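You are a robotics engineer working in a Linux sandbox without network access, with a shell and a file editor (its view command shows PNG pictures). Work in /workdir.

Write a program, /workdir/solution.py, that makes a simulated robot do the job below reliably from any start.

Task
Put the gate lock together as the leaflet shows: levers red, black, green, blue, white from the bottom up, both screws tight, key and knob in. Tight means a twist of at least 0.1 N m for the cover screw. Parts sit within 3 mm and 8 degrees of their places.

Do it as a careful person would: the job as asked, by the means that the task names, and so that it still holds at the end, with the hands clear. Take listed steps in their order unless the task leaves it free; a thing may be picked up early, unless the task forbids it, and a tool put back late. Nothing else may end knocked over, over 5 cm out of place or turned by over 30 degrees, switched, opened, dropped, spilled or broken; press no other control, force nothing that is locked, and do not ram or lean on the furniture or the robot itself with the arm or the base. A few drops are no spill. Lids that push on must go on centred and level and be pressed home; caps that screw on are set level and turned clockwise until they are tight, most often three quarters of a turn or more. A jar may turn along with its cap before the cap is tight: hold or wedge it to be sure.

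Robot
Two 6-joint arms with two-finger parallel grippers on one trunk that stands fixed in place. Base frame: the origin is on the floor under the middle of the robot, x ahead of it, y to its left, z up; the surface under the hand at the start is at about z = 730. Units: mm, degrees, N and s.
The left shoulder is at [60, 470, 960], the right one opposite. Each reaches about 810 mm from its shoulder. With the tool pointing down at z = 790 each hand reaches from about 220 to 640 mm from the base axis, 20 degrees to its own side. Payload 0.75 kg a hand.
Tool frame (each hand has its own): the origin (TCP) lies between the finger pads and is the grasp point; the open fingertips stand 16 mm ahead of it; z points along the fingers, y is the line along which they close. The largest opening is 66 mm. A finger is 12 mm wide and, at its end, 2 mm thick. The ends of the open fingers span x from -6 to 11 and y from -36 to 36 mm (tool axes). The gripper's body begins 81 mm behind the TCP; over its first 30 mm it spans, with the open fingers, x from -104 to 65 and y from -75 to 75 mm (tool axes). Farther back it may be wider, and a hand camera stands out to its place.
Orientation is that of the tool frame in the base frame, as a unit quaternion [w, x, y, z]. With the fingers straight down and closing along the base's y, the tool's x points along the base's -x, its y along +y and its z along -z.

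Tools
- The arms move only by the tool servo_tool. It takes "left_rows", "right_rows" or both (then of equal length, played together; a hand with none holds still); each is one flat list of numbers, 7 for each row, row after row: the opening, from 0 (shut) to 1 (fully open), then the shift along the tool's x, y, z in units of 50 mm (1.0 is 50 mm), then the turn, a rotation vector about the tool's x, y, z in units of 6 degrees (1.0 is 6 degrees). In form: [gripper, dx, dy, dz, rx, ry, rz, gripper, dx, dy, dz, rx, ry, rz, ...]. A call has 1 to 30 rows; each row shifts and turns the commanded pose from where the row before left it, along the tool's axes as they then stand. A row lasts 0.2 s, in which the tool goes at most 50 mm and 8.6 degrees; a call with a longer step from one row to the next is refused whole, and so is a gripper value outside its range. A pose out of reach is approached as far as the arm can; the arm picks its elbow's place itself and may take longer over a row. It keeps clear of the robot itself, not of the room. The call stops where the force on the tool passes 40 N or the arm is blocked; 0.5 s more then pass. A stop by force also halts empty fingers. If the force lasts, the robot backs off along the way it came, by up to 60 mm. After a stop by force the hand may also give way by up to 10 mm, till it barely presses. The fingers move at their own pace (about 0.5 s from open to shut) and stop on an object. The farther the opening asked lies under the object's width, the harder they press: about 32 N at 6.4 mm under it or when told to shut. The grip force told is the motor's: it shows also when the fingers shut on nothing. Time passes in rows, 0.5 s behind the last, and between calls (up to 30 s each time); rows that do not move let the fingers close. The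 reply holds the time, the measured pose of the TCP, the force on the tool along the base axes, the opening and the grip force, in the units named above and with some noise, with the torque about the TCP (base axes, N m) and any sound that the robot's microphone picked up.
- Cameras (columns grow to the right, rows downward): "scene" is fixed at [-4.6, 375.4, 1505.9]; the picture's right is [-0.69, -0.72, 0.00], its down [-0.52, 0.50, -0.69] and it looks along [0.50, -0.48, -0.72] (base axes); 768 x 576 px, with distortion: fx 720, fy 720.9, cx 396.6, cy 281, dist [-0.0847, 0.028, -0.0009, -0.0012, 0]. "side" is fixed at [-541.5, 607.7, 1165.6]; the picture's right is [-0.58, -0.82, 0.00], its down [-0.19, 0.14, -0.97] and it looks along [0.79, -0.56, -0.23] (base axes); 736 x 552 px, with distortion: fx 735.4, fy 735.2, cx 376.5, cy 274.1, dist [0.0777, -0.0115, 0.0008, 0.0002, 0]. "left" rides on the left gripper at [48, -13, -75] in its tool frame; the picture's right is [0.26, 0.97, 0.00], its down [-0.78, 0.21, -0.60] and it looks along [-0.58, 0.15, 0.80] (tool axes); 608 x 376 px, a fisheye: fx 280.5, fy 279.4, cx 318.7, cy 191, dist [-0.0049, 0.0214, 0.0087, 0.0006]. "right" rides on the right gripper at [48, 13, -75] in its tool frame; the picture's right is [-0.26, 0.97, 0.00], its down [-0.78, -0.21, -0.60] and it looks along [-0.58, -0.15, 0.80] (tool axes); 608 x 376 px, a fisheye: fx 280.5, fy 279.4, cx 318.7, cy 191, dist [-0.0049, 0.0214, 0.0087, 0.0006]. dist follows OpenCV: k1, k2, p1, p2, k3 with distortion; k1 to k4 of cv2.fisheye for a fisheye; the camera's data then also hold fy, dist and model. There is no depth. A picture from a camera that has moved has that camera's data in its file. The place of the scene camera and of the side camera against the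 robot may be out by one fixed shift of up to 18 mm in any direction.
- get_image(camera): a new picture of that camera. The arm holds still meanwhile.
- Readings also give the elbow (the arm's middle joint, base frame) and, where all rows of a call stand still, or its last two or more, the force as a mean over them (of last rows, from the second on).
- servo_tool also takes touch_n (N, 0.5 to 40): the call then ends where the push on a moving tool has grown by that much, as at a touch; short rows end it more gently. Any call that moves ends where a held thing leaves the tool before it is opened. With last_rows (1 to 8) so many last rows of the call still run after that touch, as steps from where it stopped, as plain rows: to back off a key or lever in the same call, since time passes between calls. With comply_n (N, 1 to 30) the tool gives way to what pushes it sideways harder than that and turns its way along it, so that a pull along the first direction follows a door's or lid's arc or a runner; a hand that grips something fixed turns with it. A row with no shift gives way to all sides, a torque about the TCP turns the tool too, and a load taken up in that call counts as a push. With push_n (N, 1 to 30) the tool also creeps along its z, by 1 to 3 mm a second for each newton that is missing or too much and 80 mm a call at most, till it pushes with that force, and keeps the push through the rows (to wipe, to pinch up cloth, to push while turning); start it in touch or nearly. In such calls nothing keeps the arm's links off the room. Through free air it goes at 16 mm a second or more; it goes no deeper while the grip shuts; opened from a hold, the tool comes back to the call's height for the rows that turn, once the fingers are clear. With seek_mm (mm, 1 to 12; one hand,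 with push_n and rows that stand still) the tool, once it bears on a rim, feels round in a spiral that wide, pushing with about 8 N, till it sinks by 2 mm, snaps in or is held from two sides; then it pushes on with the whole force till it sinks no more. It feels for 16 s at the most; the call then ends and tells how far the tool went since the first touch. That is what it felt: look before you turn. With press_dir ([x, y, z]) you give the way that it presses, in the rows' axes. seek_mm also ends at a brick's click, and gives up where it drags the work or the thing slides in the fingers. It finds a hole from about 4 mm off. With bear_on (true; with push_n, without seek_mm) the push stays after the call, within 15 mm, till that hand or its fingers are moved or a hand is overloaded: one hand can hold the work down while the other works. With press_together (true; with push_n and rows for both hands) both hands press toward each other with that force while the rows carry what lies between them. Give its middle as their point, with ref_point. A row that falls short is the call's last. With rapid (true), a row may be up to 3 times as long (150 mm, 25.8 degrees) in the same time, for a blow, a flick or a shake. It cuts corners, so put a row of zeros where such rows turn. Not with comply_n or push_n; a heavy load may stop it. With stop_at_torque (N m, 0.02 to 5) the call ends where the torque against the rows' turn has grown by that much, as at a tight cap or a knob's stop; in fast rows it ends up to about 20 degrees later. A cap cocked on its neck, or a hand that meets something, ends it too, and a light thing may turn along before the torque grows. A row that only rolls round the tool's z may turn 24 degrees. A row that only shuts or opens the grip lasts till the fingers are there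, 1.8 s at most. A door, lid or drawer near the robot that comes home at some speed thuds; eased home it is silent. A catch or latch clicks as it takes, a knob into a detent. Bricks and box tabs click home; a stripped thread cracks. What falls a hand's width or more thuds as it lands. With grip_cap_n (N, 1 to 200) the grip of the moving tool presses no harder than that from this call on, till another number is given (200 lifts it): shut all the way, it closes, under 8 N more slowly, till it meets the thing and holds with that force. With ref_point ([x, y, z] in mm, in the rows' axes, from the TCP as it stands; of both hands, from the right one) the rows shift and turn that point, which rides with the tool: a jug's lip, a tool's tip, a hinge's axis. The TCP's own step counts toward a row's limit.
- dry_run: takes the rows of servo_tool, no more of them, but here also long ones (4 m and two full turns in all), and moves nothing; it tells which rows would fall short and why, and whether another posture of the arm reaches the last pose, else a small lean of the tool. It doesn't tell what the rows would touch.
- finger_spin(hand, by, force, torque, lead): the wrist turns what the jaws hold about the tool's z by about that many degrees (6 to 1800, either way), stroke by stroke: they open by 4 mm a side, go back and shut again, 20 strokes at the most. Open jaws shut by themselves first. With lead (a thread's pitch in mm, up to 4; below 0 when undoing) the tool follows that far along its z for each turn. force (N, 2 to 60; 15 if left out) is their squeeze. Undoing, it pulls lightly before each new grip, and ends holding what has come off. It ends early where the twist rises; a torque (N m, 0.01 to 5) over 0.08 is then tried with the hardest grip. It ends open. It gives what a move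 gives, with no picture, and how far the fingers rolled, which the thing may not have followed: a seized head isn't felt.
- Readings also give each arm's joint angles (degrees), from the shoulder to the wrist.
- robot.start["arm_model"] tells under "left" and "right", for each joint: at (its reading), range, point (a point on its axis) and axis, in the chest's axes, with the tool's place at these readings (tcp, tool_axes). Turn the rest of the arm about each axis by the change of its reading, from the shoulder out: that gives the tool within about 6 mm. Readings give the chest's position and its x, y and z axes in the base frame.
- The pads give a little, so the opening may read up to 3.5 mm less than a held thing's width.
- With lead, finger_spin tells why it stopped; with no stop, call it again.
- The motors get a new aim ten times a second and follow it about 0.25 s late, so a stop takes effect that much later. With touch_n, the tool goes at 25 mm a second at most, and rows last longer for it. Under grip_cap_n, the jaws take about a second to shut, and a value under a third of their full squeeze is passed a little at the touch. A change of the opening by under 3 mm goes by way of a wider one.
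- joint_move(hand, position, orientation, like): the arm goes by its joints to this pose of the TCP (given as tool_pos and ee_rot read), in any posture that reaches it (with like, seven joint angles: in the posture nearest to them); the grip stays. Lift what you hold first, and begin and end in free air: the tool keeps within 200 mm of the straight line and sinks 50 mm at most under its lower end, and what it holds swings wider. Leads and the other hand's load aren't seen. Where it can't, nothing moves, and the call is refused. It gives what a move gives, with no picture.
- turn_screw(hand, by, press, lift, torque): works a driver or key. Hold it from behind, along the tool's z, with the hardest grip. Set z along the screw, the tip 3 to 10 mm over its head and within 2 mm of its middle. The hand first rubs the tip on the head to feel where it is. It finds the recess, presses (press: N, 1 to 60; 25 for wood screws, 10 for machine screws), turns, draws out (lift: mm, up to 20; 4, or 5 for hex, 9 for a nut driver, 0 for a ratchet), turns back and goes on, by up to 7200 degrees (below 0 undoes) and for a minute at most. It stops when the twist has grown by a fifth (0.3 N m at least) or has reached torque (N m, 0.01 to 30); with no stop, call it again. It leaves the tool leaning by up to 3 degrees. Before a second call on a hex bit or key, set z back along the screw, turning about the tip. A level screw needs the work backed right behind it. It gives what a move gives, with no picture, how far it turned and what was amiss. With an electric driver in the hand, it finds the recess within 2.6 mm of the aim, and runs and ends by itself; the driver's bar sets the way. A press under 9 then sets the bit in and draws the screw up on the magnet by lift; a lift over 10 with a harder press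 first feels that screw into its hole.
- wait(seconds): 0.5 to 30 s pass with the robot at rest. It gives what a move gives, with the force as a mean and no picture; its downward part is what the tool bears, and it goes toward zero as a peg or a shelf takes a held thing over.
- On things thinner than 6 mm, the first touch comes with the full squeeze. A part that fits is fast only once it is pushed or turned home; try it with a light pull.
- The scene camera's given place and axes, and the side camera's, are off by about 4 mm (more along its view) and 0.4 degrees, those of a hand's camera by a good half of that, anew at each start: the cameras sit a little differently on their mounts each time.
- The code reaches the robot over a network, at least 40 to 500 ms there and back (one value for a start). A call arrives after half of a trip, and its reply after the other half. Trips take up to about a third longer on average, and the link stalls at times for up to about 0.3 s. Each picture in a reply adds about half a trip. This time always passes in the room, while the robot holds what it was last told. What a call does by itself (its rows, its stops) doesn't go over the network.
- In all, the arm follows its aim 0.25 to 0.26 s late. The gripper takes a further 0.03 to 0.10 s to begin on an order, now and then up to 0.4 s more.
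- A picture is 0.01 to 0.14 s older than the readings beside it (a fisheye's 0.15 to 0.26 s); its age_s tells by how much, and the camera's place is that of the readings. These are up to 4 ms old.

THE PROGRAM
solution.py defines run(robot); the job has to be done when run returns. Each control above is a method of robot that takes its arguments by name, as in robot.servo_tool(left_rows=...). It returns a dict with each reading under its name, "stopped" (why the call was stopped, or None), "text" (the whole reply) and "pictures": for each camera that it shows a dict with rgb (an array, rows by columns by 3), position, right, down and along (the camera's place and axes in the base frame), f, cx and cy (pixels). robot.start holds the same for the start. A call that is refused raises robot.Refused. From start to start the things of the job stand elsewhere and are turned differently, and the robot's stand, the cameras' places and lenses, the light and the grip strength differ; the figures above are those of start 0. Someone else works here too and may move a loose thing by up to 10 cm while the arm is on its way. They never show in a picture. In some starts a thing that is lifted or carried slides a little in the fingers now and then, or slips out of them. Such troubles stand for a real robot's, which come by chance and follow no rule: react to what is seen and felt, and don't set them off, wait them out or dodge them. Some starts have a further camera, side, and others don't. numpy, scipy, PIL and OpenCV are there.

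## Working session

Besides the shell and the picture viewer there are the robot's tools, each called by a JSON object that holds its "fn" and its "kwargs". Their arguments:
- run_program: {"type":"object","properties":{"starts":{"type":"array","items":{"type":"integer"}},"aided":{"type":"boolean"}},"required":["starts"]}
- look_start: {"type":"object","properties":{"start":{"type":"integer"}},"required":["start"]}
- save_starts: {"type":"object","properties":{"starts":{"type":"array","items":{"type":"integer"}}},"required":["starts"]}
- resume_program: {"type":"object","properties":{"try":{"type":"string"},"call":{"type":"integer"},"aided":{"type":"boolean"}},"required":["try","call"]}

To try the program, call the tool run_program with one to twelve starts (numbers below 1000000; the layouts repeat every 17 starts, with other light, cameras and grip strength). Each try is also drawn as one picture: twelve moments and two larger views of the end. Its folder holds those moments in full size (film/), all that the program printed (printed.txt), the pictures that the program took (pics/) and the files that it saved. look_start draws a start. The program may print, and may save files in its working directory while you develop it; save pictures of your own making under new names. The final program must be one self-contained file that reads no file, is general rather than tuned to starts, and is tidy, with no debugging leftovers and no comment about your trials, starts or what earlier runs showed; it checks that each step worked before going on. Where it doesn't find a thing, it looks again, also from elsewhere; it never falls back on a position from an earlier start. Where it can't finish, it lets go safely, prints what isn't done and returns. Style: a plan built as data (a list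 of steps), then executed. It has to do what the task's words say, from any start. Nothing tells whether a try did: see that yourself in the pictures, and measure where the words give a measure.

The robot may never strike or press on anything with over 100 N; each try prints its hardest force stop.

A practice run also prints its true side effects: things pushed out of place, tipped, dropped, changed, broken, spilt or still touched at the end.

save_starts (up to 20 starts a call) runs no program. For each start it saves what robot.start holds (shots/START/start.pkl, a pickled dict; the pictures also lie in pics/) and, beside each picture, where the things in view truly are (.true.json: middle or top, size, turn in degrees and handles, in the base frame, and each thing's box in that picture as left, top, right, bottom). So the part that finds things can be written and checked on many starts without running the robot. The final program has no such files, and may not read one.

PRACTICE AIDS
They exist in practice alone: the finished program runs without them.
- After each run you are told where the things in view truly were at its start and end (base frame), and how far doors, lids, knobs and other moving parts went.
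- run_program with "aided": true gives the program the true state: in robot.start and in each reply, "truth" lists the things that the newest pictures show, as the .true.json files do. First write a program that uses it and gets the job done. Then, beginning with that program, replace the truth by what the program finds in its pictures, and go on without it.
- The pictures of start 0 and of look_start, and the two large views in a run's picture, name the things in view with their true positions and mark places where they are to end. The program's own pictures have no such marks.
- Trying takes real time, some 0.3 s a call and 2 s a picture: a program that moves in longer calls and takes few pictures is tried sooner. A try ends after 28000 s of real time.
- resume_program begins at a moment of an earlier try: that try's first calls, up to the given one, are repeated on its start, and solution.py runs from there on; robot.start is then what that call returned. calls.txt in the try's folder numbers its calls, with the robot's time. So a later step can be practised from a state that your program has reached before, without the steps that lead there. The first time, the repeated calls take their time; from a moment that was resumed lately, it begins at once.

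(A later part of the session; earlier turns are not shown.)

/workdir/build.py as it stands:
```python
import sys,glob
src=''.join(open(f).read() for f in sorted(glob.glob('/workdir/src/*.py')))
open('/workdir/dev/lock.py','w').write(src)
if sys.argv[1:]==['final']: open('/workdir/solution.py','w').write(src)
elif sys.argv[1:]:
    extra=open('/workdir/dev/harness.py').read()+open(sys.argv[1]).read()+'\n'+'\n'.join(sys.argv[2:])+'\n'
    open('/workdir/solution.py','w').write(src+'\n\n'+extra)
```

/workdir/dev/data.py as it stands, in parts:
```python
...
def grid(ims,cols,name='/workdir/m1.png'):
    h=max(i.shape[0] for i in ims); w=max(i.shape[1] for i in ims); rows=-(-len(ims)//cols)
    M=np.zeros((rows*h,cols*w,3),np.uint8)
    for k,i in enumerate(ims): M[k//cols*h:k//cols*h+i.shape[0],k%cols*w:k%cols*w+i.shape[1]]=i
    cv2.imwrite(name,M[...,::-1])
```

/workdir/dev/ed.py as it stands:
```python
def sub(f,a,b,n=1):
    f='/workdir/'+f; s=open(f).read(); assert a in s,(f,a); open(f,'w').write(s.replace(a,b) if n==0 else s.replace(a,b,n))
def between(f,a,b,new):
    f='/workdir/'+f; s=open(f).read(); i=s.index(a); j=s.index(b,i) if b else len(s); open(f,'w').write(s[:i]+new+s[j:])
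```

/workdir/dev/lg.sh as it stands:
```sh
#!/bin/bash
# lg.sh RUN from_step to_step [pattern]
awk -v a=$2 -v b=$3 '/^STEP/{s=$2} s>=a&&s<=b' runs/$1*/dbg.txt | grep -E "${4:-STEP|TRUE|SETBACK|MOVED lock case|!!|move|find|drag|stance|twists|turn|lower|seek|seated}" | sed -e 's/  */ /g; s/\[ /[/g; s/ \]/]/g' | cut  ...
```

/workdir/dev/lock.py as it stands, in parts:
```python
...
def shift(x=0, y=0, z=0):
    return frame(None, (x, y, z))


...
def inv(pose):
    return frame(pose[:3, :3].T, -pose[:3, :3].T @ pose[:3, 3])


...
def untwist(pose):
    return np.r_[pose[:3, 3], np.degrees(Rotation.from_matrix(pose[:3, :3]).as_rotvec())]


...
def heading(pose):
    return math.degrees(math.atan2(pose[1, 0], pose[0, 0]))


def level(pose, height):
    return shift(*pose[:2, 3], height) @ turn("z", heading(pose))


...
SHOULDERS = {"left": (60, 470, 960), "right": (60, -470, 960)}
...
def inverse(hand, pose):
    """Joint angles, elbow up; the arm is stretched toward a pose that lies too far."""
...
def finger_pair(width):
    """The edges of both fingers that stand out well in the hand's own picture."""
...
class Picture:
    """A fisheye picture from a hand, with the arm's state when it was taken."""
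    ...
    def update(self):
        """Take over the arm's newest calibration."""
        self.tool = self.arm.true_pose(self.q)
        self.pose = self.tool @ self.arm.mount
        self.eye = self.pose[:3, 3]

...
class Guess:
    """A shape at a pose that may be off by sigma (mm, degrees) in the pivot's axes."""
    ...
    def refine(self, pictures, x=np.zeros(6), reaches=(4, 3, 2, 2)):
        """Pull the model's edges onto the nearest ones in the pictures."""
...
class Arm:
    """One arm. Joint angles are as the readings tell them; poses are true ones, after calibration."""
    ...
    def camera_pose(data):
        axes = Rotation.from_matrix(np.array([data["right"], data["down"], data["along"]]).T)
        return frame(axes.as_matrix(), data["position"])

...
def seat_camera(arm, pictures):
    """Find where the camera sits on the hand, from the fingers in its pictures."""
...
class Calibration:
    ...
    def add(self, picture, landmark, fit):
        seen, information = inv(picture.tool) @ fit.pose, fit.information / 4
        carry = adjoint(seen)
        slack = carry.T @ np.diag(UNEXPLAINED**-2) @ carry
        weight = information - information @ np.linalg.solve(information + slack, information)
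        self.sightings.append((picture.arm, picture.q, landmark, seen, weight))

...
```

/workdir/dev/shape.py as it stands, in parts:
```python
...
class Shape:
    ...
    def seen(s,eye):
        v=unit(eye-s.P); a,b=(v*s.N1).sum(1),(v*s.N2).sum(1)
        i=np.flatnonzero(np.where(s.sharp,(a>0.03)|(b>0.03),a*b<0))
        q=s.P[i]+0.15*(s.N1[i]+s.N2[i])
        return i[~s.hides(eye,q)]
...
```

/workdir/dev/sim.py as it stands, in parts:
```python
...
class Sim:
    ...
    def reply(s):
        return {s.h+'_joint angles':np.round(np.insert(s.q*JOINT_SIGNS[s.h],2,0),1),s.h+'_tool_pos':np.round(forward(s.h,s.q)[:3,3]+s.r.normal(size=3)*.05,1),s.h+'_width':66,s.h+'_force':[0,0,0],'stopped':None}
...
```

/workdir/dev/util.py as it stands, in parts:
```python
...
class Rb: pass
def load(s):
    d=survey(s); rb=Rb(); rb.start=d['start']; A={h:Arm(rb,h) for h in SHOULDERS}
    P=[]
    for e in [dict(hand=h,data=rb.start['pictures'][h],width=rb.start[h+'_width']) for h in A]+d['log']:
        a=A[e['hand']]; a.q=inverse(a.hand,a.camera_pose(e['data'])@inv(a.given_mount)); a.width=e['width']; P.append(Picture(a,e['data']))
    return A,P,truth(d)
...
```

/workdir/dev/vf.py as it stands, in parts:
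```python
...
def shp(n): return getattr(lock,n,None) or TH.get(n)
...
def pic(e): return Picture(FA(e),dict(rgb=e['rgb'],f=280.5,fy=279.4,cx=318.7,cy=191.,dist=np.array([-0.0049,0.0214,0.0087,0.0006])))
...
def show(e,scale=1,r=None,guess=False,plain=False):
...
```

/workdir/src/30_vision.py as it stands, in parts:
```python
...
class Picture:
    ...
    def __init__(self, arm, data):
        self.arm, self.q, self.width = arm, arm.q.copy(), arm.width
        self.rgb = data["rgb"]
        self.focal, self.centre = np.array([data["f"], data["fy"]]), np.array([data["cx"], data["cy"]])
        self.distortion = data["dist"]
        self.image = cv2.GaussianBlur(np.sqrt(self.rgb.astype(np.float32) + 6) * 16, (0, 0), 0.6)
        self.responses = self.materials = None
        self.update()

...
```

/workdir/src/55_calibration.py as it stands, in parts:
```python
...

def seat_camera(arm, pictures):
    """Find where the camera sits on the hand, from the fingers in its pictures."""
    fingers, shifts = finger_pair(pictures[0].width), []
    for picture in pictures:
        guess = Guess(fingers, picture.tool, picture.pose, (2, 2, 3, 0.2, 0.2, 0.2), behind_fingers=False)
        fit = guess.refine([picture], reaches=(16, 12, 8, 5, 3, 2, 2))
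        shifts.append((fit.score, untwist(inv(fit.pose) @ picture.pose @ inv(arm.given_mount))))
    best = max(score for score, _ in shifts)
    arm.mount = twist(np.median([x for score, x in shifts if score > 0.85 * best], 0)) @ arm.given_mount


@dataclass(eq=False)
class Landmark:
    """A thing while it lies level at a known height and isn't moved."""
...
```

```bash
cd /workdir/dev; cat data.py; cat > m1.py <<'E'
from util import *
import sys,lock,glob,os,json
from PIL import Image
def from_run(run):
    rb=Rb(); rb.start=pickle.load(open(f'/workdir/runs/{run}/start.pkl','rb')); A={h:Arm(rb,h) for h in SHOULDERS}; P=[a.first_picture for a in A.values()]
    for h,n in (('left',4),('right',5)):
        for f in sorted(glob.glob(f'/workdir/runs/{run}/pics/*_{h}.png'))[1:n+1]:
            d=dict(rb.start['pictures'][h]); j=json.load(open(f[:-3]+'json')); d.update({k:j[k] for k in('position','right','down','along')}); d['rgb']=np.array(Image.open(f))[...,:3]
            a=A[h]; a.q=inverse(h,a.camera_pose(d)@inv(a.given_mount)); P.append(Picture(a,d))
    return A,P
def seat2(arm,pictures):
    fingers,picture=finger_pair(pictures[0].width),Picture(arm,dict(arm.reply['pictures'][arm.hand],rgb=np.max([p.rgb for p in pictures],0)))
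    guess=Guess(fingers,picture.tool,picture.pose,(3,3,3,.2,.2,.2),behind_fingers=False)
    fits=[guess.refine([picture],np.r_[x,0,0,0],(16,12,8,5,3,2,2)) for x in itertools.product((-3,3),repeat=3)]
    fits.append(guess.refine([picture],reaches=(16,12,8,5,3,2,2)))
    fit=max(fits,key=lambda f:f.score)
    return inv(fit.pose)@picture.pose,sorted(round(f.score,2) for f in fits),picture
if __name__=='__main__':
  ims=[]
  for s in sys.argv[1].split(','):
    A,P=from_run(s) if '_' in s else load(int(s))[:2]
    for a in A.values():
        own=[p for p in P if p.arm is a]; t=time.time(); m,sc,p=seat2(a,own); t=time.time()-t; seat_camera(a,own)
        print(s,a.hand,'new',untwist(inv(a.given_mount)@m).round(1),'old-new',(a.mount-m)[:3,3].round(1),sc[::-1][:6],round(t,1),flush=True)
E
export OMP_NUM_THREADS=1; python3 m1.py 043_start17,043_start18,043_start21,043_start31,0,1,2,3,4,5 > o1 2>&1 & python3 m1.py 6,7,8,9,10,11,12,13,14,15,16 > o2 2>&1; wait; cat o1 o2 | sed -e 's/np.float64//g; s/  */ /g; s/[()]//g'
```

```text
import pickle,glob,json,numpy as np,cv2
def survey(s):
    f=[g for g in sorted(glob.glob(f'/workdir/runs/01[1-4]_start{s}/log.pkl'))][-1]
    return pickle.load(open(f,'rb'))
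def things(t): return t['things'] if isinstance(t,dict) else t
def truth(d):
    T={}
    for t in [d['start'].get('truth')]+[e['truth'] for e in d['log']]:
        if t is None: continue
        for x in things(t):
            k=x['name']
            if k=='cover screw':
                k=next((n for n in ('cover screw','cover screw2') if n not in T or np.linalg.norm(np.array(T[n]['centre'])-x['centre'])<5))
            T.setdefault(k,x)
    return T
def grid(ims,cols,name='/workdir/m1.png'):
    h=max(i.shape[0] for i in ims); w=max(i.shape[1] for i in ims); rows=-(-len(ims)//cols)
    M=np.zeros((rows*h,cols*w,3),np.uint8)
    for k,i in enumerate(ims): M[k//cols*h:k//cols*h+i.shape[0],k%cols*w:k%cols*w+i.shape[1]]=i
    cv2.imwrite(name,M[...,::-1])
043_start17 left new [ 2.7 3.3 -2.7 0.1 -0.1 -0.2] old-new [-0. -0. 0.] [0.74, 0.74, 0.74, 0.74, 0.32, 0.3] 0.3
043_start17 right new [-2.9 3.4 4.6 0.1 -0. 0.4] old-new [ 3.9 1.4 -5.2] [0.83, 0.83, 0.34, 0.32, 0.28, 0.27] 0.3
043_start18 left new [-0.1 1. -2. 0.2 0.3 0.3] old-new [0. 0. 0.1] [0.75, 0.75, 0.74, 0.74, 0.74, 0.74] 0.3
043_start18 right new [-0.9 1.8 -0.5 0.2 -0. 0.1] old-new [-0. 0.1 0.2] [0.8, 0.79, 0.79, 0.79, 0.79, 0.4] 0.3
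043_start21 left new [-0.9 -0.3 -0.5 -0. 0.2 0.2] old-new [0. 0. 0.] [0.75, 0.75, 0.75, 0.75, 0.75, 0.75] 0.3
043_start21 right new [ 0.8 -0.4 -2.4 0.3 -0.2 0.2] old-new [0.1 0. 0.1] [0.78, 0.78, 0.78, 0.78, 0.78, 0.78] 0.3
043_start31 left new [-0.9 1.3 -1.6 0. 0. 0.4] old-new [ 0. -0. 0.] [0.73, 0.72, 0.72, 0.72, 0.72, 0.72] 0.3
043_start31 right new [ 1.4 0.6 -5.9 0.1 -0. 0.3] old-new [-0. 0.1 0.1] [0.76, 0.76, 0.76, 0.76, 0.76, 0.49] 0.3
0 left new [-0.8 0.9 -1.5 0.1 0.2 0.1] old-new [-0. 0.1 0. ] [0.73, 0.73, 0.73, 0.73, 0.73, 0.39] 0.3
0 right new [ 0.6 -0.3 -0.1 0.1 0. 0.1] old-new [-0. 0.1 0.1] [0.76, 0.76, 0.76, 0.76, 0.76, 0.76] 0.3
1 left new [-2.2 0.9 -1.5 -0.2 0.3 -0.2] old-new [0. 0.1 0.1] [0.68, 0.68, 0.68, 0.68, 0.42, 0.4] 0.3
1 right new [-1.2 1. -1.3 0. 0.1 -0. ] old-new [0. 0.1 0.1] [0.79, 0.78, 0.78, 0.78, 0.78, 0.4] 0.3
2 left new [-2.1 0.4 -1.9 0.1 0.3 -0.1] old-new [-0. -0. 0.1] [0.76, 0.75, 0.75, 0.75, 0.75, 0.75] 0.3
2 right new [ 1.6 1.2 4.2 0.2 -0.2 0.2] old-new [ 0. -0. 0.1] [0.76, 0.76, 0.76, 0.76, 0.42, 0.4] 0.2
3 left new [-0. 1.7 1.5 -0.4 -0.1 0. ] old-new [-0. 0. -0.] [0.77, 0.77, 0.76, 0.76, 0.76, 0.76] 0.3
3 right new [-0.3 0.2 -2.3 0.1 -0.2 0.1] old-new [0. 0. 0.] [0.79, 0.79, 0.79, 0.79, 0.79, 0.79] 0.3
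4 left new [-2. -1. 1.7 -0.1 0.2 -0. ] old-new [-0. -0. 0.] [0.75, 0.75, 0.75, 0.75, 0.47, 0.4] 0.3
4 right new [ 1. 2. -0.1 -0.1 -0.1 0.1] old-new [0. 0.1 0.2] [0.77, 0.77, 0.77, 0.77, 0.77, 0.77] 0.3
5 left new [ 0.6 1.7 3. -0.1 0.2 0.2] old-new [-0. -0. 0.] [0.73, 0.73, 0.73, 0.73, 0.73, 0.39] 0.3
5 right new [ 2.1 1.8 -1.5 0.1 -0.1 -0.1] old-new [0. 0. 0.1] [0.76, 0.76, 0.76, 0.76, 0.76, 0.41] 0.3
6 left new [-3.6 4.3 1.1 0.2 0.3 -0.4] old-new [-0. -0. 0.] [0.76, 0.76, 0.76, 0.31, 0.3, 0.26] 0.3
6 right new [ 0.7 1.2 -3.3 0.1 -0. 0.1] old-new [0. 0. 0.1] [0.71, 0.71, 0.71, 0.71, 0.71, 0.4] 0.3
7 left new [-0.9 -1.2 3.8 0.1 0.2 -0. ] old-new [-0. -0. 0.] [0.77, 0.77, 0.77, 0.77, 0.77, 0.77] 0.3
7 right new [-0.4 0.2 -0.4 0.1 -0.1 -0.2] old-new [-0. 0.1 0.1] [0.78, 0.78, 0.78, 0.78, 0.78, 0.78] 0.3
8 left new [ 1.6 0.2 -2.2 0.2 0.4 -0.2] old-new [-0. -0. -0.] [0.78, 0.78, 0.78, 0.78, 0.38, 0.32] 0.3
8 right new [-0.8 -0.1 0.9 -0. -0. -0.2] old-new [-0. 0.1 0. ] [0.79, 0.79, 0.79, 0.79, 0.79, 0.38] 0.2
9 left new [ 1.1 -0.5 -4.6 0.2 0. -0.2] old-new [ 0. -0. 0.1] [0.78, 0.78, 0.78, 0.78, 0.39, 0.35] 0.3
9 right new [ 1.9 -1.8 -5. 0.3 0.2 -0.1] old-new [ 0.1 -0.2 0.1] [0.68, 0.68, 0.4, 0.4, 0.38, 0.28] 0.3
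10 left new [-0.4 -0.8 -2.8 0.1 0.5 0.1] old-new [ 0. -0. -0.1] [0.67, 0.67, 0.67, 0.67, 0.67, 0.67] 0.3
10 right new [ 1.1 0.4 -2.7 -0.1 0.1 0.1] old-new [0. 0. 0.1] [0.75, 0.75, 0.75, 0.75, 0.75, 0.75] 0.3
11 left new [-0.9 0.4 0.2 0. 0. 0.3] old-new [-0. 0. -0.] [0.72, 0.72, 0.72, 0.72, 0.72, 0.72] 0.3
11 right new [ 2.2 0.8 1.6 0.1 -0.1 0.2] old-new [0. 0. 0.1] [0.77, 0.77, 0.77, 0.77, 0.41, 0.38] 0.3
12 left new [ 1. 3.2 -2.7 0.1 0. 0. ] old-new [-0.1 0. -0.1] [0.75, 0.75, 0.75, 0.75, 0.75, 0.35] 0.3
12 right new [ 0.3 2.2 -3.9 0.1 -0.1 0. ] old-new [0. 0.1 0.1] [0.79, 0.79, 0.79, 0.79, 0.79, 0.44] 0.3
13 left new [-1.2 0.6 0.4 0. 0.2 0.3] old-new [-0. -0. 0.1] [0.75, 0.75, 0.75, 0.75, 0.75, 0.75] 0.2
13 right new [ 1. -2.1 2.8 0.4 -0.2 -0.1] old-new [0. 0. 0.1] [0.64, 0.64, 0.64, 0.64, 0.64, 0.43] 0.3
14 left new [ 0.3 -0.7 4. 0.3 0.3 0.2] old-new [ 0. -0. 0.] [0.73, 0.73, 0.73, 0.73, 0.4, 0.38] 0.3
14 right new [ 0.1 1.4 -6.5 -0. 0.1 -0.1] old-new [0. 0.1 0.2] [0.8, 0.8, 0.8, 0.8, 0.46, 0.41] 0.3
15 left new [-0.5 0.4 -3. 0. -0. 0.3] old-new [-0. 0. 0.] [0.74, 0.74, 0.74, 0.74, 0.74, 0.47] 0.3
15 right new [ 1.7 -0.6 2.3 0.1 0.1 -0. ] old-new [0. 0. 0.] [0.79, 0.79, 0.79, 0.4, 0.39, 0.37] 0.3
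16 left new [ 0.6 0.2 2.4 -0. 0.2 0. ] old-new [-0. 0. 0.] [0.76, 0.76, 0.76, 0.76, 0.76, 0.44] 0.3
16 right new [-1.4 -1.4 0.2 0. -0.1 0. ] old-new [-0. 0.1 0. ] [0.78, 0.78, 0.78, 0.78, 0.4, 0.33] 0.3
```

```bash
cd /workdir; python3 - <<'E'
import sys; sys.path.insert(0,'dev')
from ed import *
between('src/55_calibration.py','def seat_camera','@dataclass(eq=False)\nclass Landmark','''def seat_camera(arm, pictures):
    """Find where the camera sits on the hand: the open fingers are what stays dark in all its pictures."""
    picture = Picture(arm, dict(pictures[0].data, rgb=np.max([picture.rgb for picture in pictures], 0)))
    guess = Guess(finger_pair(picture.width), picture.tool, picture.pose, (3, 3, 3, 0.2, 0.2, 0.2), behind_fingers=False)
    fits = [guess.refine([picture], np.r_[start, 0, 0, 0], (16, 12, 8, 5, 3, 2, 2))
            for start in itertools.product((-4.5, 0, 4.5), repeat=3)]
    arm.mount = inv(max(fits, key=lambda fit: fit.score).pose) @ picture.pose


''')
sub('src/30_vision.py','self.rgb = data["rgb"]','self.data, self.rgb = data, data["rgb"]')
E
cat dev/ed.py; sed -n 1,22p src/55_calibration.py; dev/lg.sh 043_start21 8 9 "CASE|STEP|SETB|lower|aim|FOLL" | head -70; dev/lg.sh 043_start31 8 8 "CASE|STEP|SETB|lower|aim|adj|LATCH" | head -40
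```

```text
def sub(f,a,b,n=1):
    f='/workdir/'+f; s=open(f).read(); assert a in s,(f,a); open(f,'w').write(s.replace(a,b) if n==0 else s.replace(a,b,n))
def between(f,a,b,new):
    f='/workdir/'+f; s=open(f).read(); i=s.index(a); j=s.index(b,i) if b else len(s); open(f,'w').write(s[:i]+new+s[j:])


# ---------------------------------------------------------------- calibration

UNEXPLAINED = np.array([0.3, 0.3, 0.3, 0.2, 0.2, 0.2])   # what the arm's model leaves over, at the tool


def seat_camera(arm, pictures):
    """Find where the camera sits on the hand: the open fingers are what stays dark in all its pictures."""
    picture = Picture(arm, dict(pictures[0].data, rgb=np.max([picture.rgb for picture in pictures], 0)))
    guess = Guess(finger_pair(picture.width), picture.tool, picture.pose, (3, 3, 3, 0.2, 0.2, 0.2), behind_fingers=False)
    fits = [guess.refine([picture], np.r_[start, 0, 0, 0], (16, 12, 8, 5, 3, 2, 2))
            for start in itertools.product((-4.5, 0, 4.5), repeat=3)]
    arm.mount = inv(max(fits, key=lambda fit: fit.score).pose) @ picture.pose


@dataclass(eq=False)
class Landmark:
    """A thing while it lies level at a known height and isn't moved."""
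    pose: np.ndarray


STEP 8 put the latch in call 223 t 296.4
 lower [1.37 -0.18 0.46] [1. 0.5 0.5]
 #126 c235 CASE 0.72/1013 [0.86 -0.58 0.72 -0.14 -0.23 0.04]
 #127 c235 CASE 0.71/1012 [0.86 -0.59 0.72 -0.15 -0.23 0.04]
 aim [0.48 0.16 50.05 3.59 0.07 0.13]
 #130 c237 CASE 0.70/1083 [0.11 0.34 -0.1 0.1 -0.01 -0.04]
 #131 c237 CASE 0.68/1050 [0.05 0.19 -0.26 0.08 -0.03 0.03]
 aim [0.54 -2.01 36.86 2.32 -0.41 0.03]
 lower [0.02 -0.25 -1.39] [-6.8 -5.1 -1.4]
 #134 c245 CASE 0.71/1387 [0.33 -0.21 0.16 0.1 0.06 -0.07]
 #135 c245 CASE 0.71/1385 [0.33 -0.22 0.16 0.11 0.06 -0.08]
 aim [0.61 0.26 8.13 -0.15 -0.04 -0.18]
 #136 c248 CASE 0.72/1561 [-0.04 1.32 0.36 -0.22 0.04 0.78]
 #137 c248 CASE 0.72/1558 [-0.04 1.32 0.35 -0.23 0.03 0.78]
STEP 9 put the follower in call 248 t 331.6
 #140 c251 FOLLOWER 0.77/323 [1.93 0.55 -1.17 0.21 0.51 0.41]
 #141 c251 FOLLOWER 0.77/322 [1.94 0.54 -1.18 0.21 0.51 0.46]
 lower [0.82 -0.25 -1.86] [-0.4 -0.9 0.4]
 #142 c260 FOLLOWER 0.68/314 [-0.28 0.27 -0.19 -0.19 -0.64 -0.22]
 #143 c260 FOLLOWER 0.68/314 [-0.28 0.28 -0.18 -0.29 -0.65 -0.26]
 #144 c262 FOLLOWER 0.70/354 [0.38 -0.33 -0.6 1.17 -0.04 -0.04]
 #145 c262 FOLLOWER 0.70/355 [0.41 -0.36 -0.65 1.45 -0.01 0.23]
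 #146 c262 CASE 0.71/1042 [-1.94 0.47 0.16 0.13 -0.1 -0.08]
 #147 c262 CASE 0.71/1045 [-1.94 0.47 0.15 0.12 -0.11 -0.08]
 aim [-0.45 -5.19 25.35 2.91 0.92 -1.25]
 #148 c264 FOLLOWER 0.70/356 [0.39 -0.34 -0.65 1.17 -0.09 0.01]
 #149 c264 FOLLOWER 0.71/359 [0.42 -0.36 -0.71 1.41 -0.06 0.29]
 #150 c264 CASE 0.61/885 [-2.75 0.59 0.44 -0.22 0.1 -0.14]
 #151 c264 CASE 0.61/881 [-2.75 0.59 0.44 -0.23 0.11 -0.14]
 aim [5.36 -4.57 18.58 2.85 -0.23 -0.27]
 lower [1.77 -2.92 8.81] [-0.9 1.2 7.5]
 #152 c275 FOLLOWER 0.68/348 [0.78 -0.33 -1.14 1.33 3.9 -0.07]
 #153 c275 FOLLOWER 0.69/354 [0.83 -0.38 -1.23 1.58 4.03 0.05]
 #154 c275 CASE 0.41/603 [-3.73 -1.24 1.49 -1.16 0.12 -0.03]
 #155 c275 CASE 0.43/617 [-4.85 -1.18 1.44 -1.27 0.17 0.01]
 SETBACK 275 the case isn't where it was
 #156 c283 CASE 0.76/1420 [-2.81 3.06 -0.52 -0.08 0.04 -2.47]
 #157 c283 CASE 0.73/1352 [0.04 -0.56 -0.91 -0.19 0. 0.]
 #158 c283 CASE 0.72/1183 [0.27 -1.11 -0.03 0.19 -0.28 -0.08]
 SETBACK 285 stopped in row 11 (left hand): the held thing left the tool; the commanded pose is now the measured one
 find follower False False
 find follower True [359.21 405.72 729.08 0.1 0.03 -154.36]
 #159 c314 FOLLOWER 0.23/104 [4.35 -4.29 0.05 0.17 0.18 -3.64]
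 #160 c314 FOLLOWER 0.24/107 [4.55 -4.25 0.01 0.32 0.2 -7.04]
 SETBACK 314 the follower isn't where it was
 find follower True [358.57 410.57 729.99 0.08 -0.09 121.]
 #161 c323 FOLLOWER 0.27/117 [0.44 -3.67 -0.65 0.31 -0.21 3.99]
 #162 c323 FOLLOWER 0.27/116 [0.49 -3.67 -0.62 0.44 -0.11 4.32]
 SETBACK 323 the follower isn't where it was
 find follower True [358.41 410.59 729.97 -0.01 -0.07 120.88]
 #163 c332 FOLLOWER 0.26/119 [-0.53 -1.96 0.22 -0.3 0.23 -3.91]
 #164 c332 FOLLOWER 0.25/109 [0.48 -3.83 -0.57 0.18 0.05 4.4]
 SETBACK 332 the follower isn't where it was
 TRUE 9 follower [-411.6 -71.3 -6. -52.]
STEP 8 put the latch in call 213 t 258.2
 #124 c216 LATCH 0.07/52 [-1.08 -1.39 0.01 0.11 0.04 -1.63]
 #125 c216 LATCH 0.04/19 [3.89 -18.33 -0. 0.02 -0.01 9.23]
 SETBACK 216 the latch isn't where it was
 #126 c224 LATCH 0.78/432 [-0.52 -0.61 -0.55 -0.27 -0.11 -0.09]
 #127 c224 LATCH 0.77/278 [-0.3 -0.16 -0.25 -0.07 0.1 -0.11]
 #128 c224 LATCH 0.72/210 [-0.09 -0.49 -0.25 -0.18 0.04 0.29]
 #129 c226 LATCH 0.78/591 [-0.4 0.46 -0.55 0.8 0.3 -0.1]
 #130 c226 LATCH 0.78/590 [-0.39 0.46 -0.55 0.79 0.3 -0.1]
 lower [0.01 -0.18 0.25] [0.6 0.7 1.9]
 #131 c233 LATCH 0.77/664 [-0.28 -0.02 -0.82 -2.09 0.43 -0.18]
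 #132 c233 LATCH 0.77/663 [-0.28 -0.03 -0.84 -2.17 0.44 -0.19]
 #133 c235 LATCH 0.68/580 [-0.2 -0. -0.78 -1.85 0.37 -0.22]
 #134 c235 LATCH 0.68/585 [-0.2 -0.01 -0.8 -2. 0.38 -0.24]
 #135 c235 CASE 0.67/910 [1.51 0.76 0.65 -0.15 -0.02 -0.28]
 #136 c235 CASE 0.67/909 [1.51 0.76 0.65 -0.15 -0.02 -0.28]
 aim [0.53 -0.6 56.65 0.9 4.33 -0.11]
 #137 c237 LATCH 0.72/600 [-0.29 0.08 -0.36 -2.05 0.28 -0.21]
 #138 c237 LATCH 0.72/608 [-0.28 0.05 -0.38 -2.2 0.29 -0.24]
 #139 c237 CASE 0.66/1004 [0.15 -0.15 -0.28 -0.01 -0.16 0.08]
 #140 c237 CASE 0.66/1005 [0.15 -0.15 -0.28 -0.01 -0.16 0.07]
 aim [2.8 -1.42 38.15 -0.21 3.01 -0.24]
 lower [-0.08 -1.36 -0.34] [-0.6 -1.9 -1.6]
 #141 c247 LATCH 0.72/603 [-0.16 -0.01 -0.13 -1.44 -0.06 -0.13]
 #142 c247 LATCH 0.73/608 [-0.15 -0.01 -0.11 -1.59 -0.1 -0.14]
 #143 c247 CASE 0.69/1351 [2.24 0.57 -1.6 -0.32 0.06 -0.49]
 #144 c247 CASE 0.69/1351 [2.24 0.56 -1.6 -0.32 0.05 -0.5]
 aim [2.18 0.33 10.05 0.76 0.07 -0.25]
 adjusted [0.7 0.43 1.07]
 #145 c250 CASE 0.66/1349 [-2.62 0.97 2.04 0.06 0.08 0.86]
 #146 c250 CASE 0.66/1350 [-2.63 0.97 2.04 0.06 0.08 0.87]
 #147 c250 LATCH 0.80/623 [3.8 -0.47 1.3 -0.4 2.61 0.86]
 #148 c250 LATCH 0.80/608 [3.97 -0.5 1.51 -0.25 3.02 0.96]
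 SETBACK 250 the latch isn't in its place
 SETBACK 251 the hands can't get at the latch
 #149 c257 LATCH 0.37/166 [-1.78 -2.15 -0.1 -0.15 0.01 -2.5]
 #150 c257 LATCH 0.34/71 [-1.83 -2.78 -0.09 -0. 0.02 -0.58]
 SETBACK 257 the hands can't get at the latch
 #151 c263 LATCH 0.33/159 [0.56 -2.19 -0.12 0.01 0.02 -0.06]
 #152 c263 LATCH 0.60/82 [-0.98 1.47 0.1 0.02 -0.05 -2.2]
```

```bash
cd /workdir/dev; cat > z4.py <<'E'
from vf import *
a=fits('043_start21'); b=fits('043_start31')
grid([show(e,1.55,guess=True) for e in (a[146],a[150],b[143],b[145])],2)
E
python3 z4.py
```

```text
(no output)
```

View /workdir/m1.png

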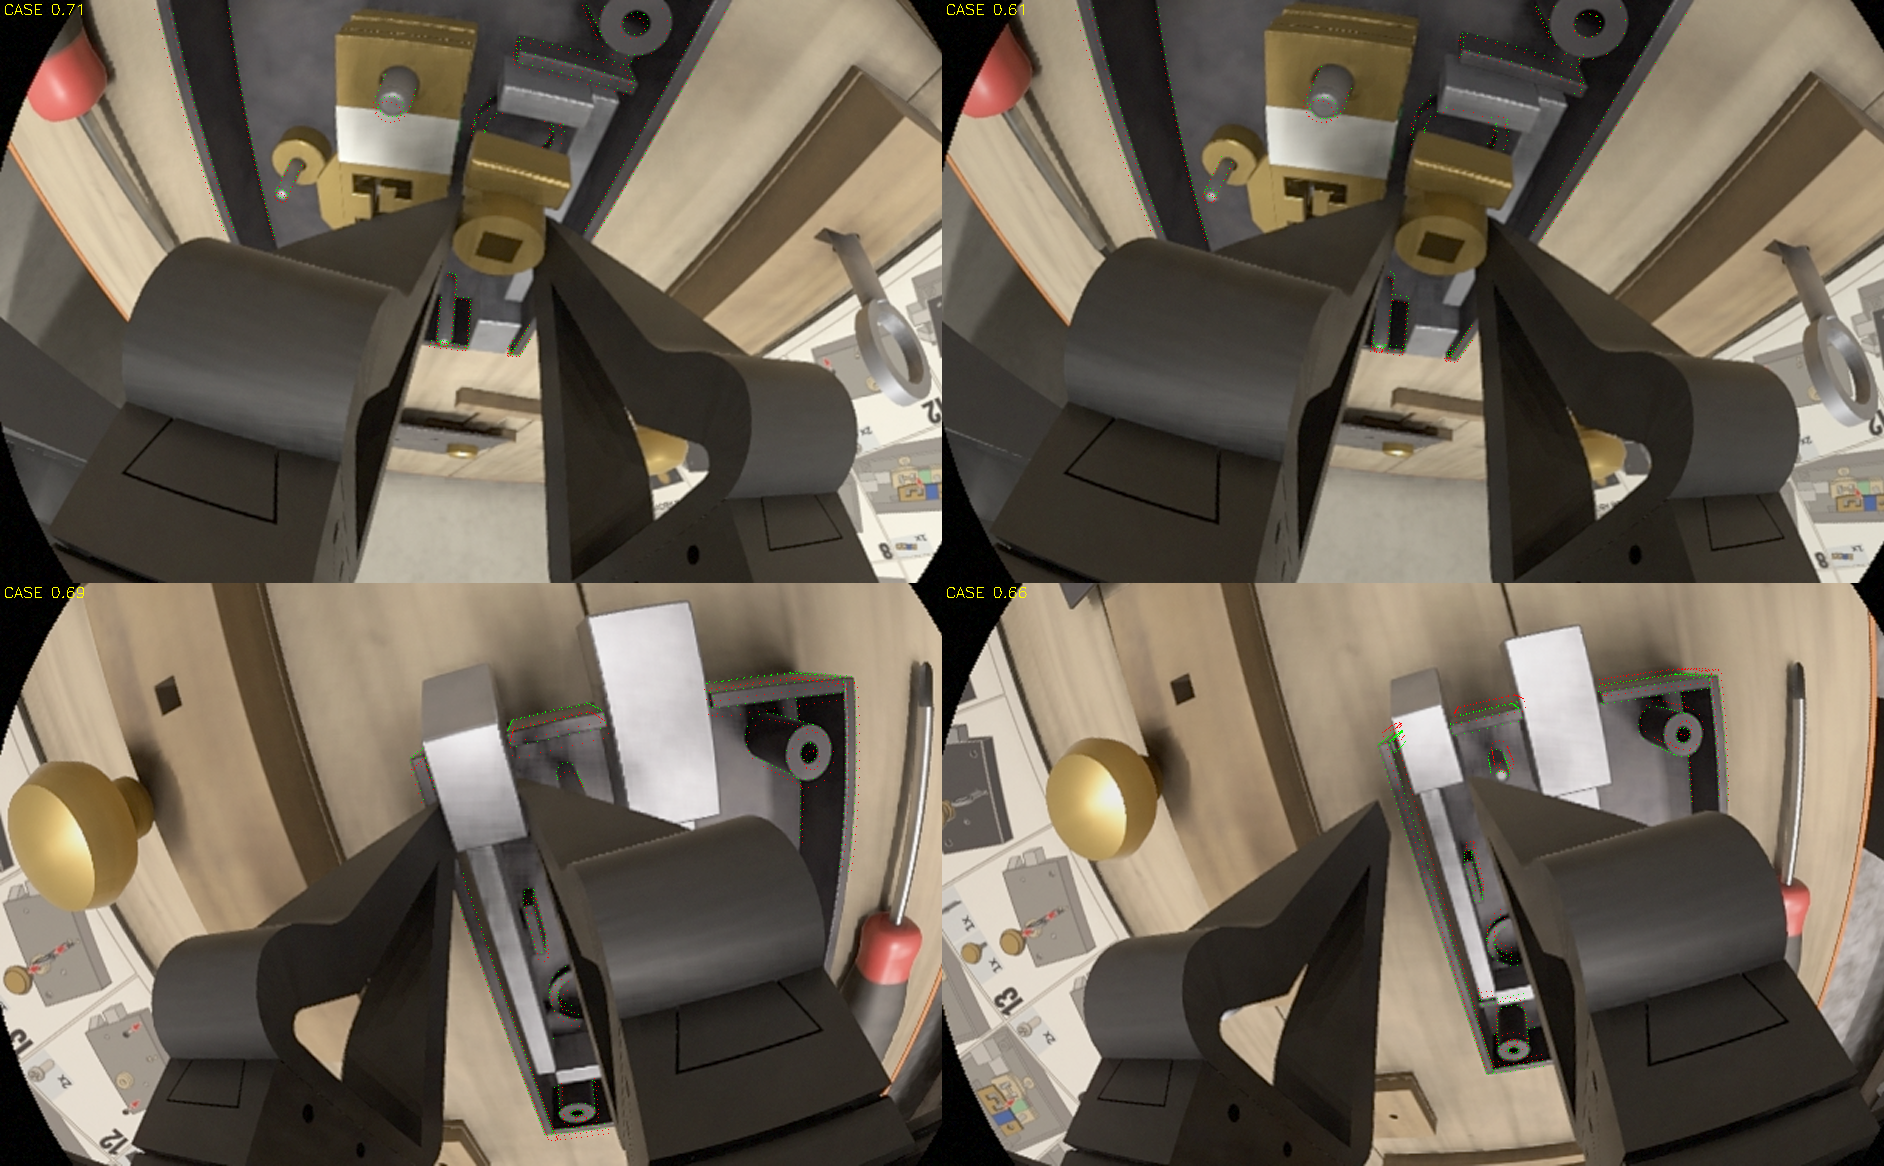

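```bash
cd /workdir; python3 build.py; cd dev; cat > b1.py <<'E'
from vf import *
import sys
for run in sys.argv[1].split(','):
    L=fits(run); C=pickle.load(open(f'/workdir/runs/{run}/calls.pkl','rb')); out=[]; seen=set()
    for i,e in enumerate(L):
        if e['name'] not in('CASE','COVER') or e['sigma'][1]<.6 or e['score']<.55 or (e['call'],e['name']) in seen or e['fit'][2,3]>765: continue
        if e['name']=='COVER' and (e['fit'][2,3]<755 or e['sigma'][1]<1): continue
        cs=[c for c in C if c['hand']==e['hand'] and c['call']<=e['call']]
        if e['call']-cs[-1]['call']>1: continue
        seen.add((e['call'],e['name']))
        p=pic(e); sh=shp(e['name']); sol=[(shp(n),T) for n,T in e['solids'] if shp(n)]
        f=Guess(sh,e['fit'],e['fit']@shift(*sh.middle),(5,5,5,3,3,3),sol).refine([p],reaches=(3,2,2,2))
        # last direction of each joint
        d=np.zeros(6)
        for c in cs:
            dq=c['q']-c['q0']; d=np.where(abs(dq)>.15,np.sign(dq),d)
        out.append(dict(i=i,call=e['call'],name=e['name'],hand=e['hand'],q=cs[-1]['q'],d=d,seen=inv(e['tool'])@f.pose,info=f.information,score=f.score,support=f.support,held=cs[-1]['held'],force=cs[-1]['force'],fit=f.pose,lag=(cs[-1]['aims'][-1] if len(cs[-1]['aims']) else cs[-1]['aim0'])-cs[-1]['q']))
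    pickle.dump(out,open(f'bl_{run}.pkl','wb')); print(run,len(out))
E
export OMP_NUM_THREADS=1; python3 b1.py 043_start18,043_start21,043_start31; cat > b2.py <<'E'
from util import *
import sys
for run in sys.argv[1].split(','):
  O=pickle.load(open(f'bl_{run}.pkl','rb'))
  for o in O:
    if o['name']=='CASE' or o['call']<600:
        s=np.sqrt(np.diag(np.linalg.inv(o['info']/4+1e-4*np.eye(6))))
        print(o['i'],o['hand'][0],(o['held'] or '-')[:5],o['q'].round().astype(int),o['d'].astype(int),np.r_[o['fit'][:3,3],heading(o['fit'])].round(1),untwist(inv(level(o['fit'],0))@o['fit'])[3:5].round(1),round(o['score'],2),s.round(1))
E
python3 b2.py 043_start31,043_start21 | sed -e 's/  */ /g; s/\[ /[/g; s/ \]/]/g'
```

```text
043_start18 50
043_start21 30
043_start31 28
6 r bolt [41 33 88 11 52 -53] [1 1 -1 1 -1 -1] [416. -66.9 730.5 -90.8] [0.1 -0.3] 0.74 [0.1 0.1 0.2 0.3 0.1 0.1]
10 r bolt [40 34 89 15 50 -57] [-1 1 1 1 -1 -1] [417.2 -67.1 729.8 -91.] [-0.1 -0.2] 0.75 [0.1 0.1 0.1 0.2 0.1 0.1]
14 r bolt [40 35 89 14 50 -56] [1 1 -1 -1 1 1] [415.3 -65.9 729.3 -90.5] [0. -0.5] 0.75 [0.1 0.1 0.1 0.2 0.1 0.1]
18 r bolt [39 39 92 19 42 -62] [-1 1 1 1 -1 -1] [416.3 -66.5 730.1 -90.8] [-0.1 -0.1] 0.65 [0.1 0.1 0.1 0.1 0. 0.1]
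20 r - [39 34 92 17 46 -60] [-1 -1 1 -1 1 1] [418.5 -65. 730.3 -90.1] [0. -0.1] 0.73 [0.1 0.1 0.1 0.1 0.1 0.1]
30 r ring [57 39 84 -19 50 70] [-1 -1 1 -1 -1 1] [418.4 -64.4 730.6 -90.] [-0.1 0.] 0.76 [0.1 0.1 0.1 0.1 0.2 0.1]
34 r ring [58 39 86 -20 48 71] [1 1 1 -1 -1 1] [417.8 -64.3 730. -89.9] [0. 0.1] 0.74 [0.1 0.1 0.1 0.1 0.1 0.1]
36 r - [58 38 88 -24 46 76] [1 -1 1 1 1 -1] [417.7 -64.3 730.3 -89.9] [-0.1 0.1] 0.76 [0.1 0.1 0.1 0.1 0.1 0.1]
46 l red l [-51 51 61 -17 52 47] [-1 1 -1 1 -1 -1] [420. -63.6 731. -89.8] [0.3 0.2] 0.69 [0.1 0.1 0.1 0.2 0.1 0.1]
50 l red l [-51 53 60 -15 52 46] [1 1 -1 1 -1 -1] [419.4 -63.5 730.1 -90.] [-0.2 0.] 0.68 [0.1 0.1 0.1 0.2 0.1 0.1]
52 l - [-51 55 55 -12 57 43] [1 -1 -1 1 1 -1] [418.6 -63.7 730.1 -90.1] [-0.1 0.1] 0.68 [0.1 0.1 0.1 0.1 0.1 0.1]
62 l black [-51 50 62 -16 51 47] [-1 1 -1 1 1 -1] [418.5 -64. 730.2 -90.] [-0. 0.1] 0.69 [0.1 0.1 0.1 0.2 0.1 0.1]
66 l black [-51 53 59 -15 52 46] [1 1 -1 1 1 -1] [419.5 -64.1 730. -90.] [-0.2 -0.] 0.69 [0.1 0.1 0.1 0.2 0.1 0.1]
68 l - [-52 55 55 -12 57 43] [-1 -1 -1 1 1 -1] [418.9 -64.2 729.9 -90.2] [-0.1 0.] 0.68 [0.1 0.1 0.1 0.1 0.1 0.1]
78 l green [-51 51 60 -17 53 48] [-1 -1 1 1 -1 -1] [419.7 -63.5 730.1 -90.1] [-0.1 0.] 0.68 [0.1 0.1 0.1 0.2 0.1 0.1]
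82 l green [-51 53 59 -16 52 46] [-1 1 -1 1 -1 -1] [419.5 -64.4 728.1 -90.2] [-0.2 0.1] 0.69 [0.1 0.1 0.1 0.2 0.1 0.1]
84 l - [-52 54 54 -12 57 43] [-1 -1 -1 1 1 -1] [418.8 -64.6 730.1 -90.3] [-0.2 0.] 0.67 [0.1 0.1 0.1 0.2 0.1 0.1]
94 l blue [-51 51 60 -16 52 46] [-1 1 -1 1 1 -1] [419.7 -63.6 729.2 -90.] [-0.1 0.1] 0.68 [0.1 0.1 0.1 0.2 0.1 0.1]
98 l blue [-50 53 59 -16 52 46] [1 1 -1 1 1 -1] [419.7 -63.9 729.4 -90.2] [-0.2 -0.] 0.68 [0.1 0.1 0.1 0.2 0.1 0.1]
100 l - [-51 54 55 -12 58 43] [-1 -1 -1 1 1 -1] [418.8 -64.4 730. -90.2] [0.1 0.] 0.68 [0.1 0.1 0.1 0.2 0.1 0.1]
110 l white [-51 51 61 -17 52 47] [-1 1 -1 1 1 -1] [419.3 -64.1 730.3 -90.2] [-0. 0.1] 0.68 [0.1 0.1 0.1 0.2 0.1 0.1]
114 l white [-51 53 60 -16 52 46] [-1 1 -1 1 1 -1] [420.2 -64.7 730.2 -90.2] [-0.2 -0.1] 0.69 [0.1 0.1 0.1 0.2 0.1 0.1]
118 l white [-51 54 57 -15 54 46] [1 -1 1 -1 -1 1] [419.5 -64.8 730.7 -90.2] [-0. -0.1] 0.68 [0.1 0.1 0.1 0.1 0.1 0.1]
120 l - [-49 49 66 -25 46 55] [1 -1 -1 1 1 -1] [419.3 -65.4 729.9 -90.6] [0.1 0.] 0.69 [0.1 0.1 0.1 0.2 0.1 0.1]
135 r latch [43 45 66 -5 71 -45] [1 1 -1 1 1 1] [419.9 -65.6 730.7 -90.4] [-0.2 -0.] 0.67 [0.1 0.1 0.2 0.3 0.2 0.1]
139 r latch [43 48 65 -5 71 -44] [1 1 -1 -1 1 1] [419.6 -65.3 730.2 -90.3] [-0.1 -0.2] 0.66 [0.1 0.1 0.2 0.2 0.2 0.1]
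143 r latch [43 52 62 -8 72 -42] [-1 1 1 -1 -1 1] [419.9 -67.2 728.6 -90.8] [-0.5 -0.1] 0.69 [0.1 0.1 0.1 0.2 0.1 0.1]
145 r - [43 49 61 -7 76 -43] [1 -1 -1 -1 1 -1] [420.9 -64.5 730.7 -89.9] [-0.4 -0.] 0.66 [0.1 0.1 0.1 0.3 0.2 0.1]
6 r bolt [43 41 78 10 51 -60] [-1 1 -1 1 1 -1] [441.3 -16.8 730.5 -85.1] [0.7 -0.5] 0.7 [0.1 0.1 0.2 0.2 0.1 0.1]
10 r bolt [44 42 76 8 51 -58] [1 1 -1 -1 1 1] [441.4 -16.8 730.7 -84.9] [0.4 -0.4] 0.71 [0.1 0.1 0.2 0.2 0.1 0.1]
14 r bolt [43 43 74 9 52 -60] [1 -1 1 -1 -1 1] [441.3 -16.9 729.9 -84.9] [0.2 -0.3] 0.72 [0.1 0.1 0.1 0.2 0.1 0.1]
18 r bolt [43 48 73 11 50 -62] [-1 1 -1 1 -1 -1] [441.1 -17.2 730.2 -85.] [-0.1 -0.3] 0.63 [0.1 0.1 0.1 0.1 0. 0.1]
20 r - [42 44 73 11 55 -60] [-1 -1 -1 -1 1 1] [442.7 -16.2 729.9 -84.4] [0.1 -0.3] 0.7 [0.1 0.1 0.1 0.1 0.1 0.1]
30 l ring [-51 52 59 -14 57 56] [-1 1 -1 -1 1 1] [446.2 -15.1 730.8 -84.1] [0.2 0.1] 0.74 [0.1 0.1 0.1 0.1 0.1 0.1]
34 l ring [-51 55 56 -12 58 54] [-1 1 -1 1 1 -1] [445.9 -14.6 729.9 -84.1] [0.1 0.1] 0.73 [0.1 0.1 0.1 0.1 0.1 0.1]
36 l - [-52 56 51 -8 63 51] [-1 -1 -1 1 1 -1] [443.9 -13.9 730.2 -84.8] [0.1 0.] 0.76 [0.1 0.1 0.1 0.1 0.1 0.1]
46 l red l [-48 49 63 -10 55 42] [-1 1 -1 1 1 -1] [442.9 -13.6 730.2 -84.9] [0.2 0.2] 0.73 [0.1 0.1 0.1 0.2 0.1 0.1]
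50 l red l [-48 51 62 -9 55 41] [-1 1 -1 1 1 -1] [442.5 -14.1 730.2 -84.9] [0.1 0.1] 0.73 [0.1 0.1 0.1 0.2 0.1 0.1]
52 l - [-49 53 56 -6 60 38] [-1 -1 -1 1 1 -1] [443. -14.1 730.6 -85.] [0.2 0.1] 0.72 [0.1 0. 0.1 0.1 0.1 0.1]
62 l black [-49 54 52 -4 66 38] [-1 1 -1 1 1 -1] [441.9 -14.6 729.9 -85.] [-0.1 0.1] 0.75 [0.1 0.1 0.1 0.2 0.1 0.1]
66 l black [-50 55 52 -3 65 37] [-1 1 -1 1 -1 -1] [441.6 -14.9 729.7 -85.1] [-0. 0.] 0.75 [0.1 0.1 0.1 0.2 0.1 0.1]
68 l - [-50 58 46 -1 71 35] [1 -1 -1 -1 1 -1] [441.9 -14.8 729.9 -85.1] [-0.1 -0.] 0.74 [0.1 0.1 0.1 0.2 0.1 0.1]
78 l green [-49 49 63 -9 55 42] [-1 1 -1 1 1 -1] [441.9 -14.4 729.8 -84.9] [-0.1 0.2] 0.74 [0.1 0.1 0.1 0.2 0.1 0.1]
82 l green [-48 51 61 -9 55 41] [1 1 -1 1 1 -1] [442. -15. 730.3 -85.] [0. 0.] 0.73 [0.1 0.1 0.1 0.2 0.1 0.1]
84 l - [-49 52 56 -5 60 39] [-1 -1 -1 1 1 -1] [441.2 -14.7 730. -85.1] [-0. 0.] 0.73 [0.1 0. 0.1 0.2 0.1 0.1]
94 l blue [-48 49 63 -9 55 43] [-1 1 -1 1 1 -1] [441.3 -14.5 730.1 -85.] [-0.1 0.1] 0.73 [0.1 0.1 0.1 0.2 0.1 0.1]
98 l blue [-48 51 61 -9 56 42] [-1 1 -1 1 1 -1] [441.9 -14.7 730.1 -85.] [-0. 0.1] 0.72 [0.1 0.1 0.1 0.2 0.1 0.1]
100 l - [-49 52 56 -5 62 39] [-1 -1 -1 1 1 -1] [441.7 -15. 730.8 -85.1] [0.1 -0.] 0.73 [0.1 0. 0.1 0.2 0.1 0.1]
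110 l white [-48 50 62 -10 56 43] [-1 1 -1 1 1 -1] [441.2 -14.8 730. -85.] [-0.1 0.1] 0.72 [0.1 0.1 0.1 0.2 0.1 0.1]
114 l white [-48 51 62 -8 55 42] [-1 1 -1 1 -1 -1] [440.7 -15.5 729.9 -85.1] [-0. 0.1] 0.72 [0.1 0.1 0.1 0.2 0.1 0.1]
116 l - [-49 52 57 -6 61 38] [-1 -1 -1 1 1 -1] [441.5 -14.9 729.9 -85.1] [0. 0.1] 0.73 [0.1 0.1 0.1 0.2 0.1 0.1]
126 r latch [42 51 55 1 66 -55] [1 1 -1 1 1 -1] [441. -16. 730.7 -85.1] [-0.1 -0.2] 0.72 [0.1 0.1 0.2 0.2 0.1 0.1]
130 r latch [42 53 54 2 66 -55] [1 1 -1 1 1 -1] [441.4 -16.2 730.5 -85.1] [0. -0.1] 0.71 [0.1 0.1 0.2 0.2 0.1 0.1]
134 r latch [42 58 50 3 67 -56] [-1 1 -1 1 1 1] [441.3 -16.7 730.6 -85.2] [0.2 -0.1] 0.71 [0.1 0.1 0.1 0.1 0.1 0.1]
136 r - [42 54 50 3 71 -56] [-1 -1 -1 -1 1 1] [442.6 -17.2 731.6 -84.3] [0. 0.2] 0.72 [0.1 0.1 0.1 0.2 0.1 0.1]
146 l follo [-47 54 58 -9 52 46] [-1 1 -1 -1 -1 1] [442.7 -12.7 732.1 -84.5] [-0. -0.1] 0.59 [0.1 0. 0.1 0.2 0.1 0.1]
150 l follo [-46 54 58 -11 50 46] [1 1 -1 -1 -1 1] [443. -11.8 729.5 -84.3] [-0.6 0.2] 0.31 [0.2 0.1 0.1 0.3 0.2 0.1]
156 r - [51 26 81 -3 58 0] [1 -1 1 -1 -1 1] [442.6 -14.8 729.4 -84.2] [-0.1 0.1] 0.76 [0.1 0.2 0.3 0.2 0.3 0.1]
```

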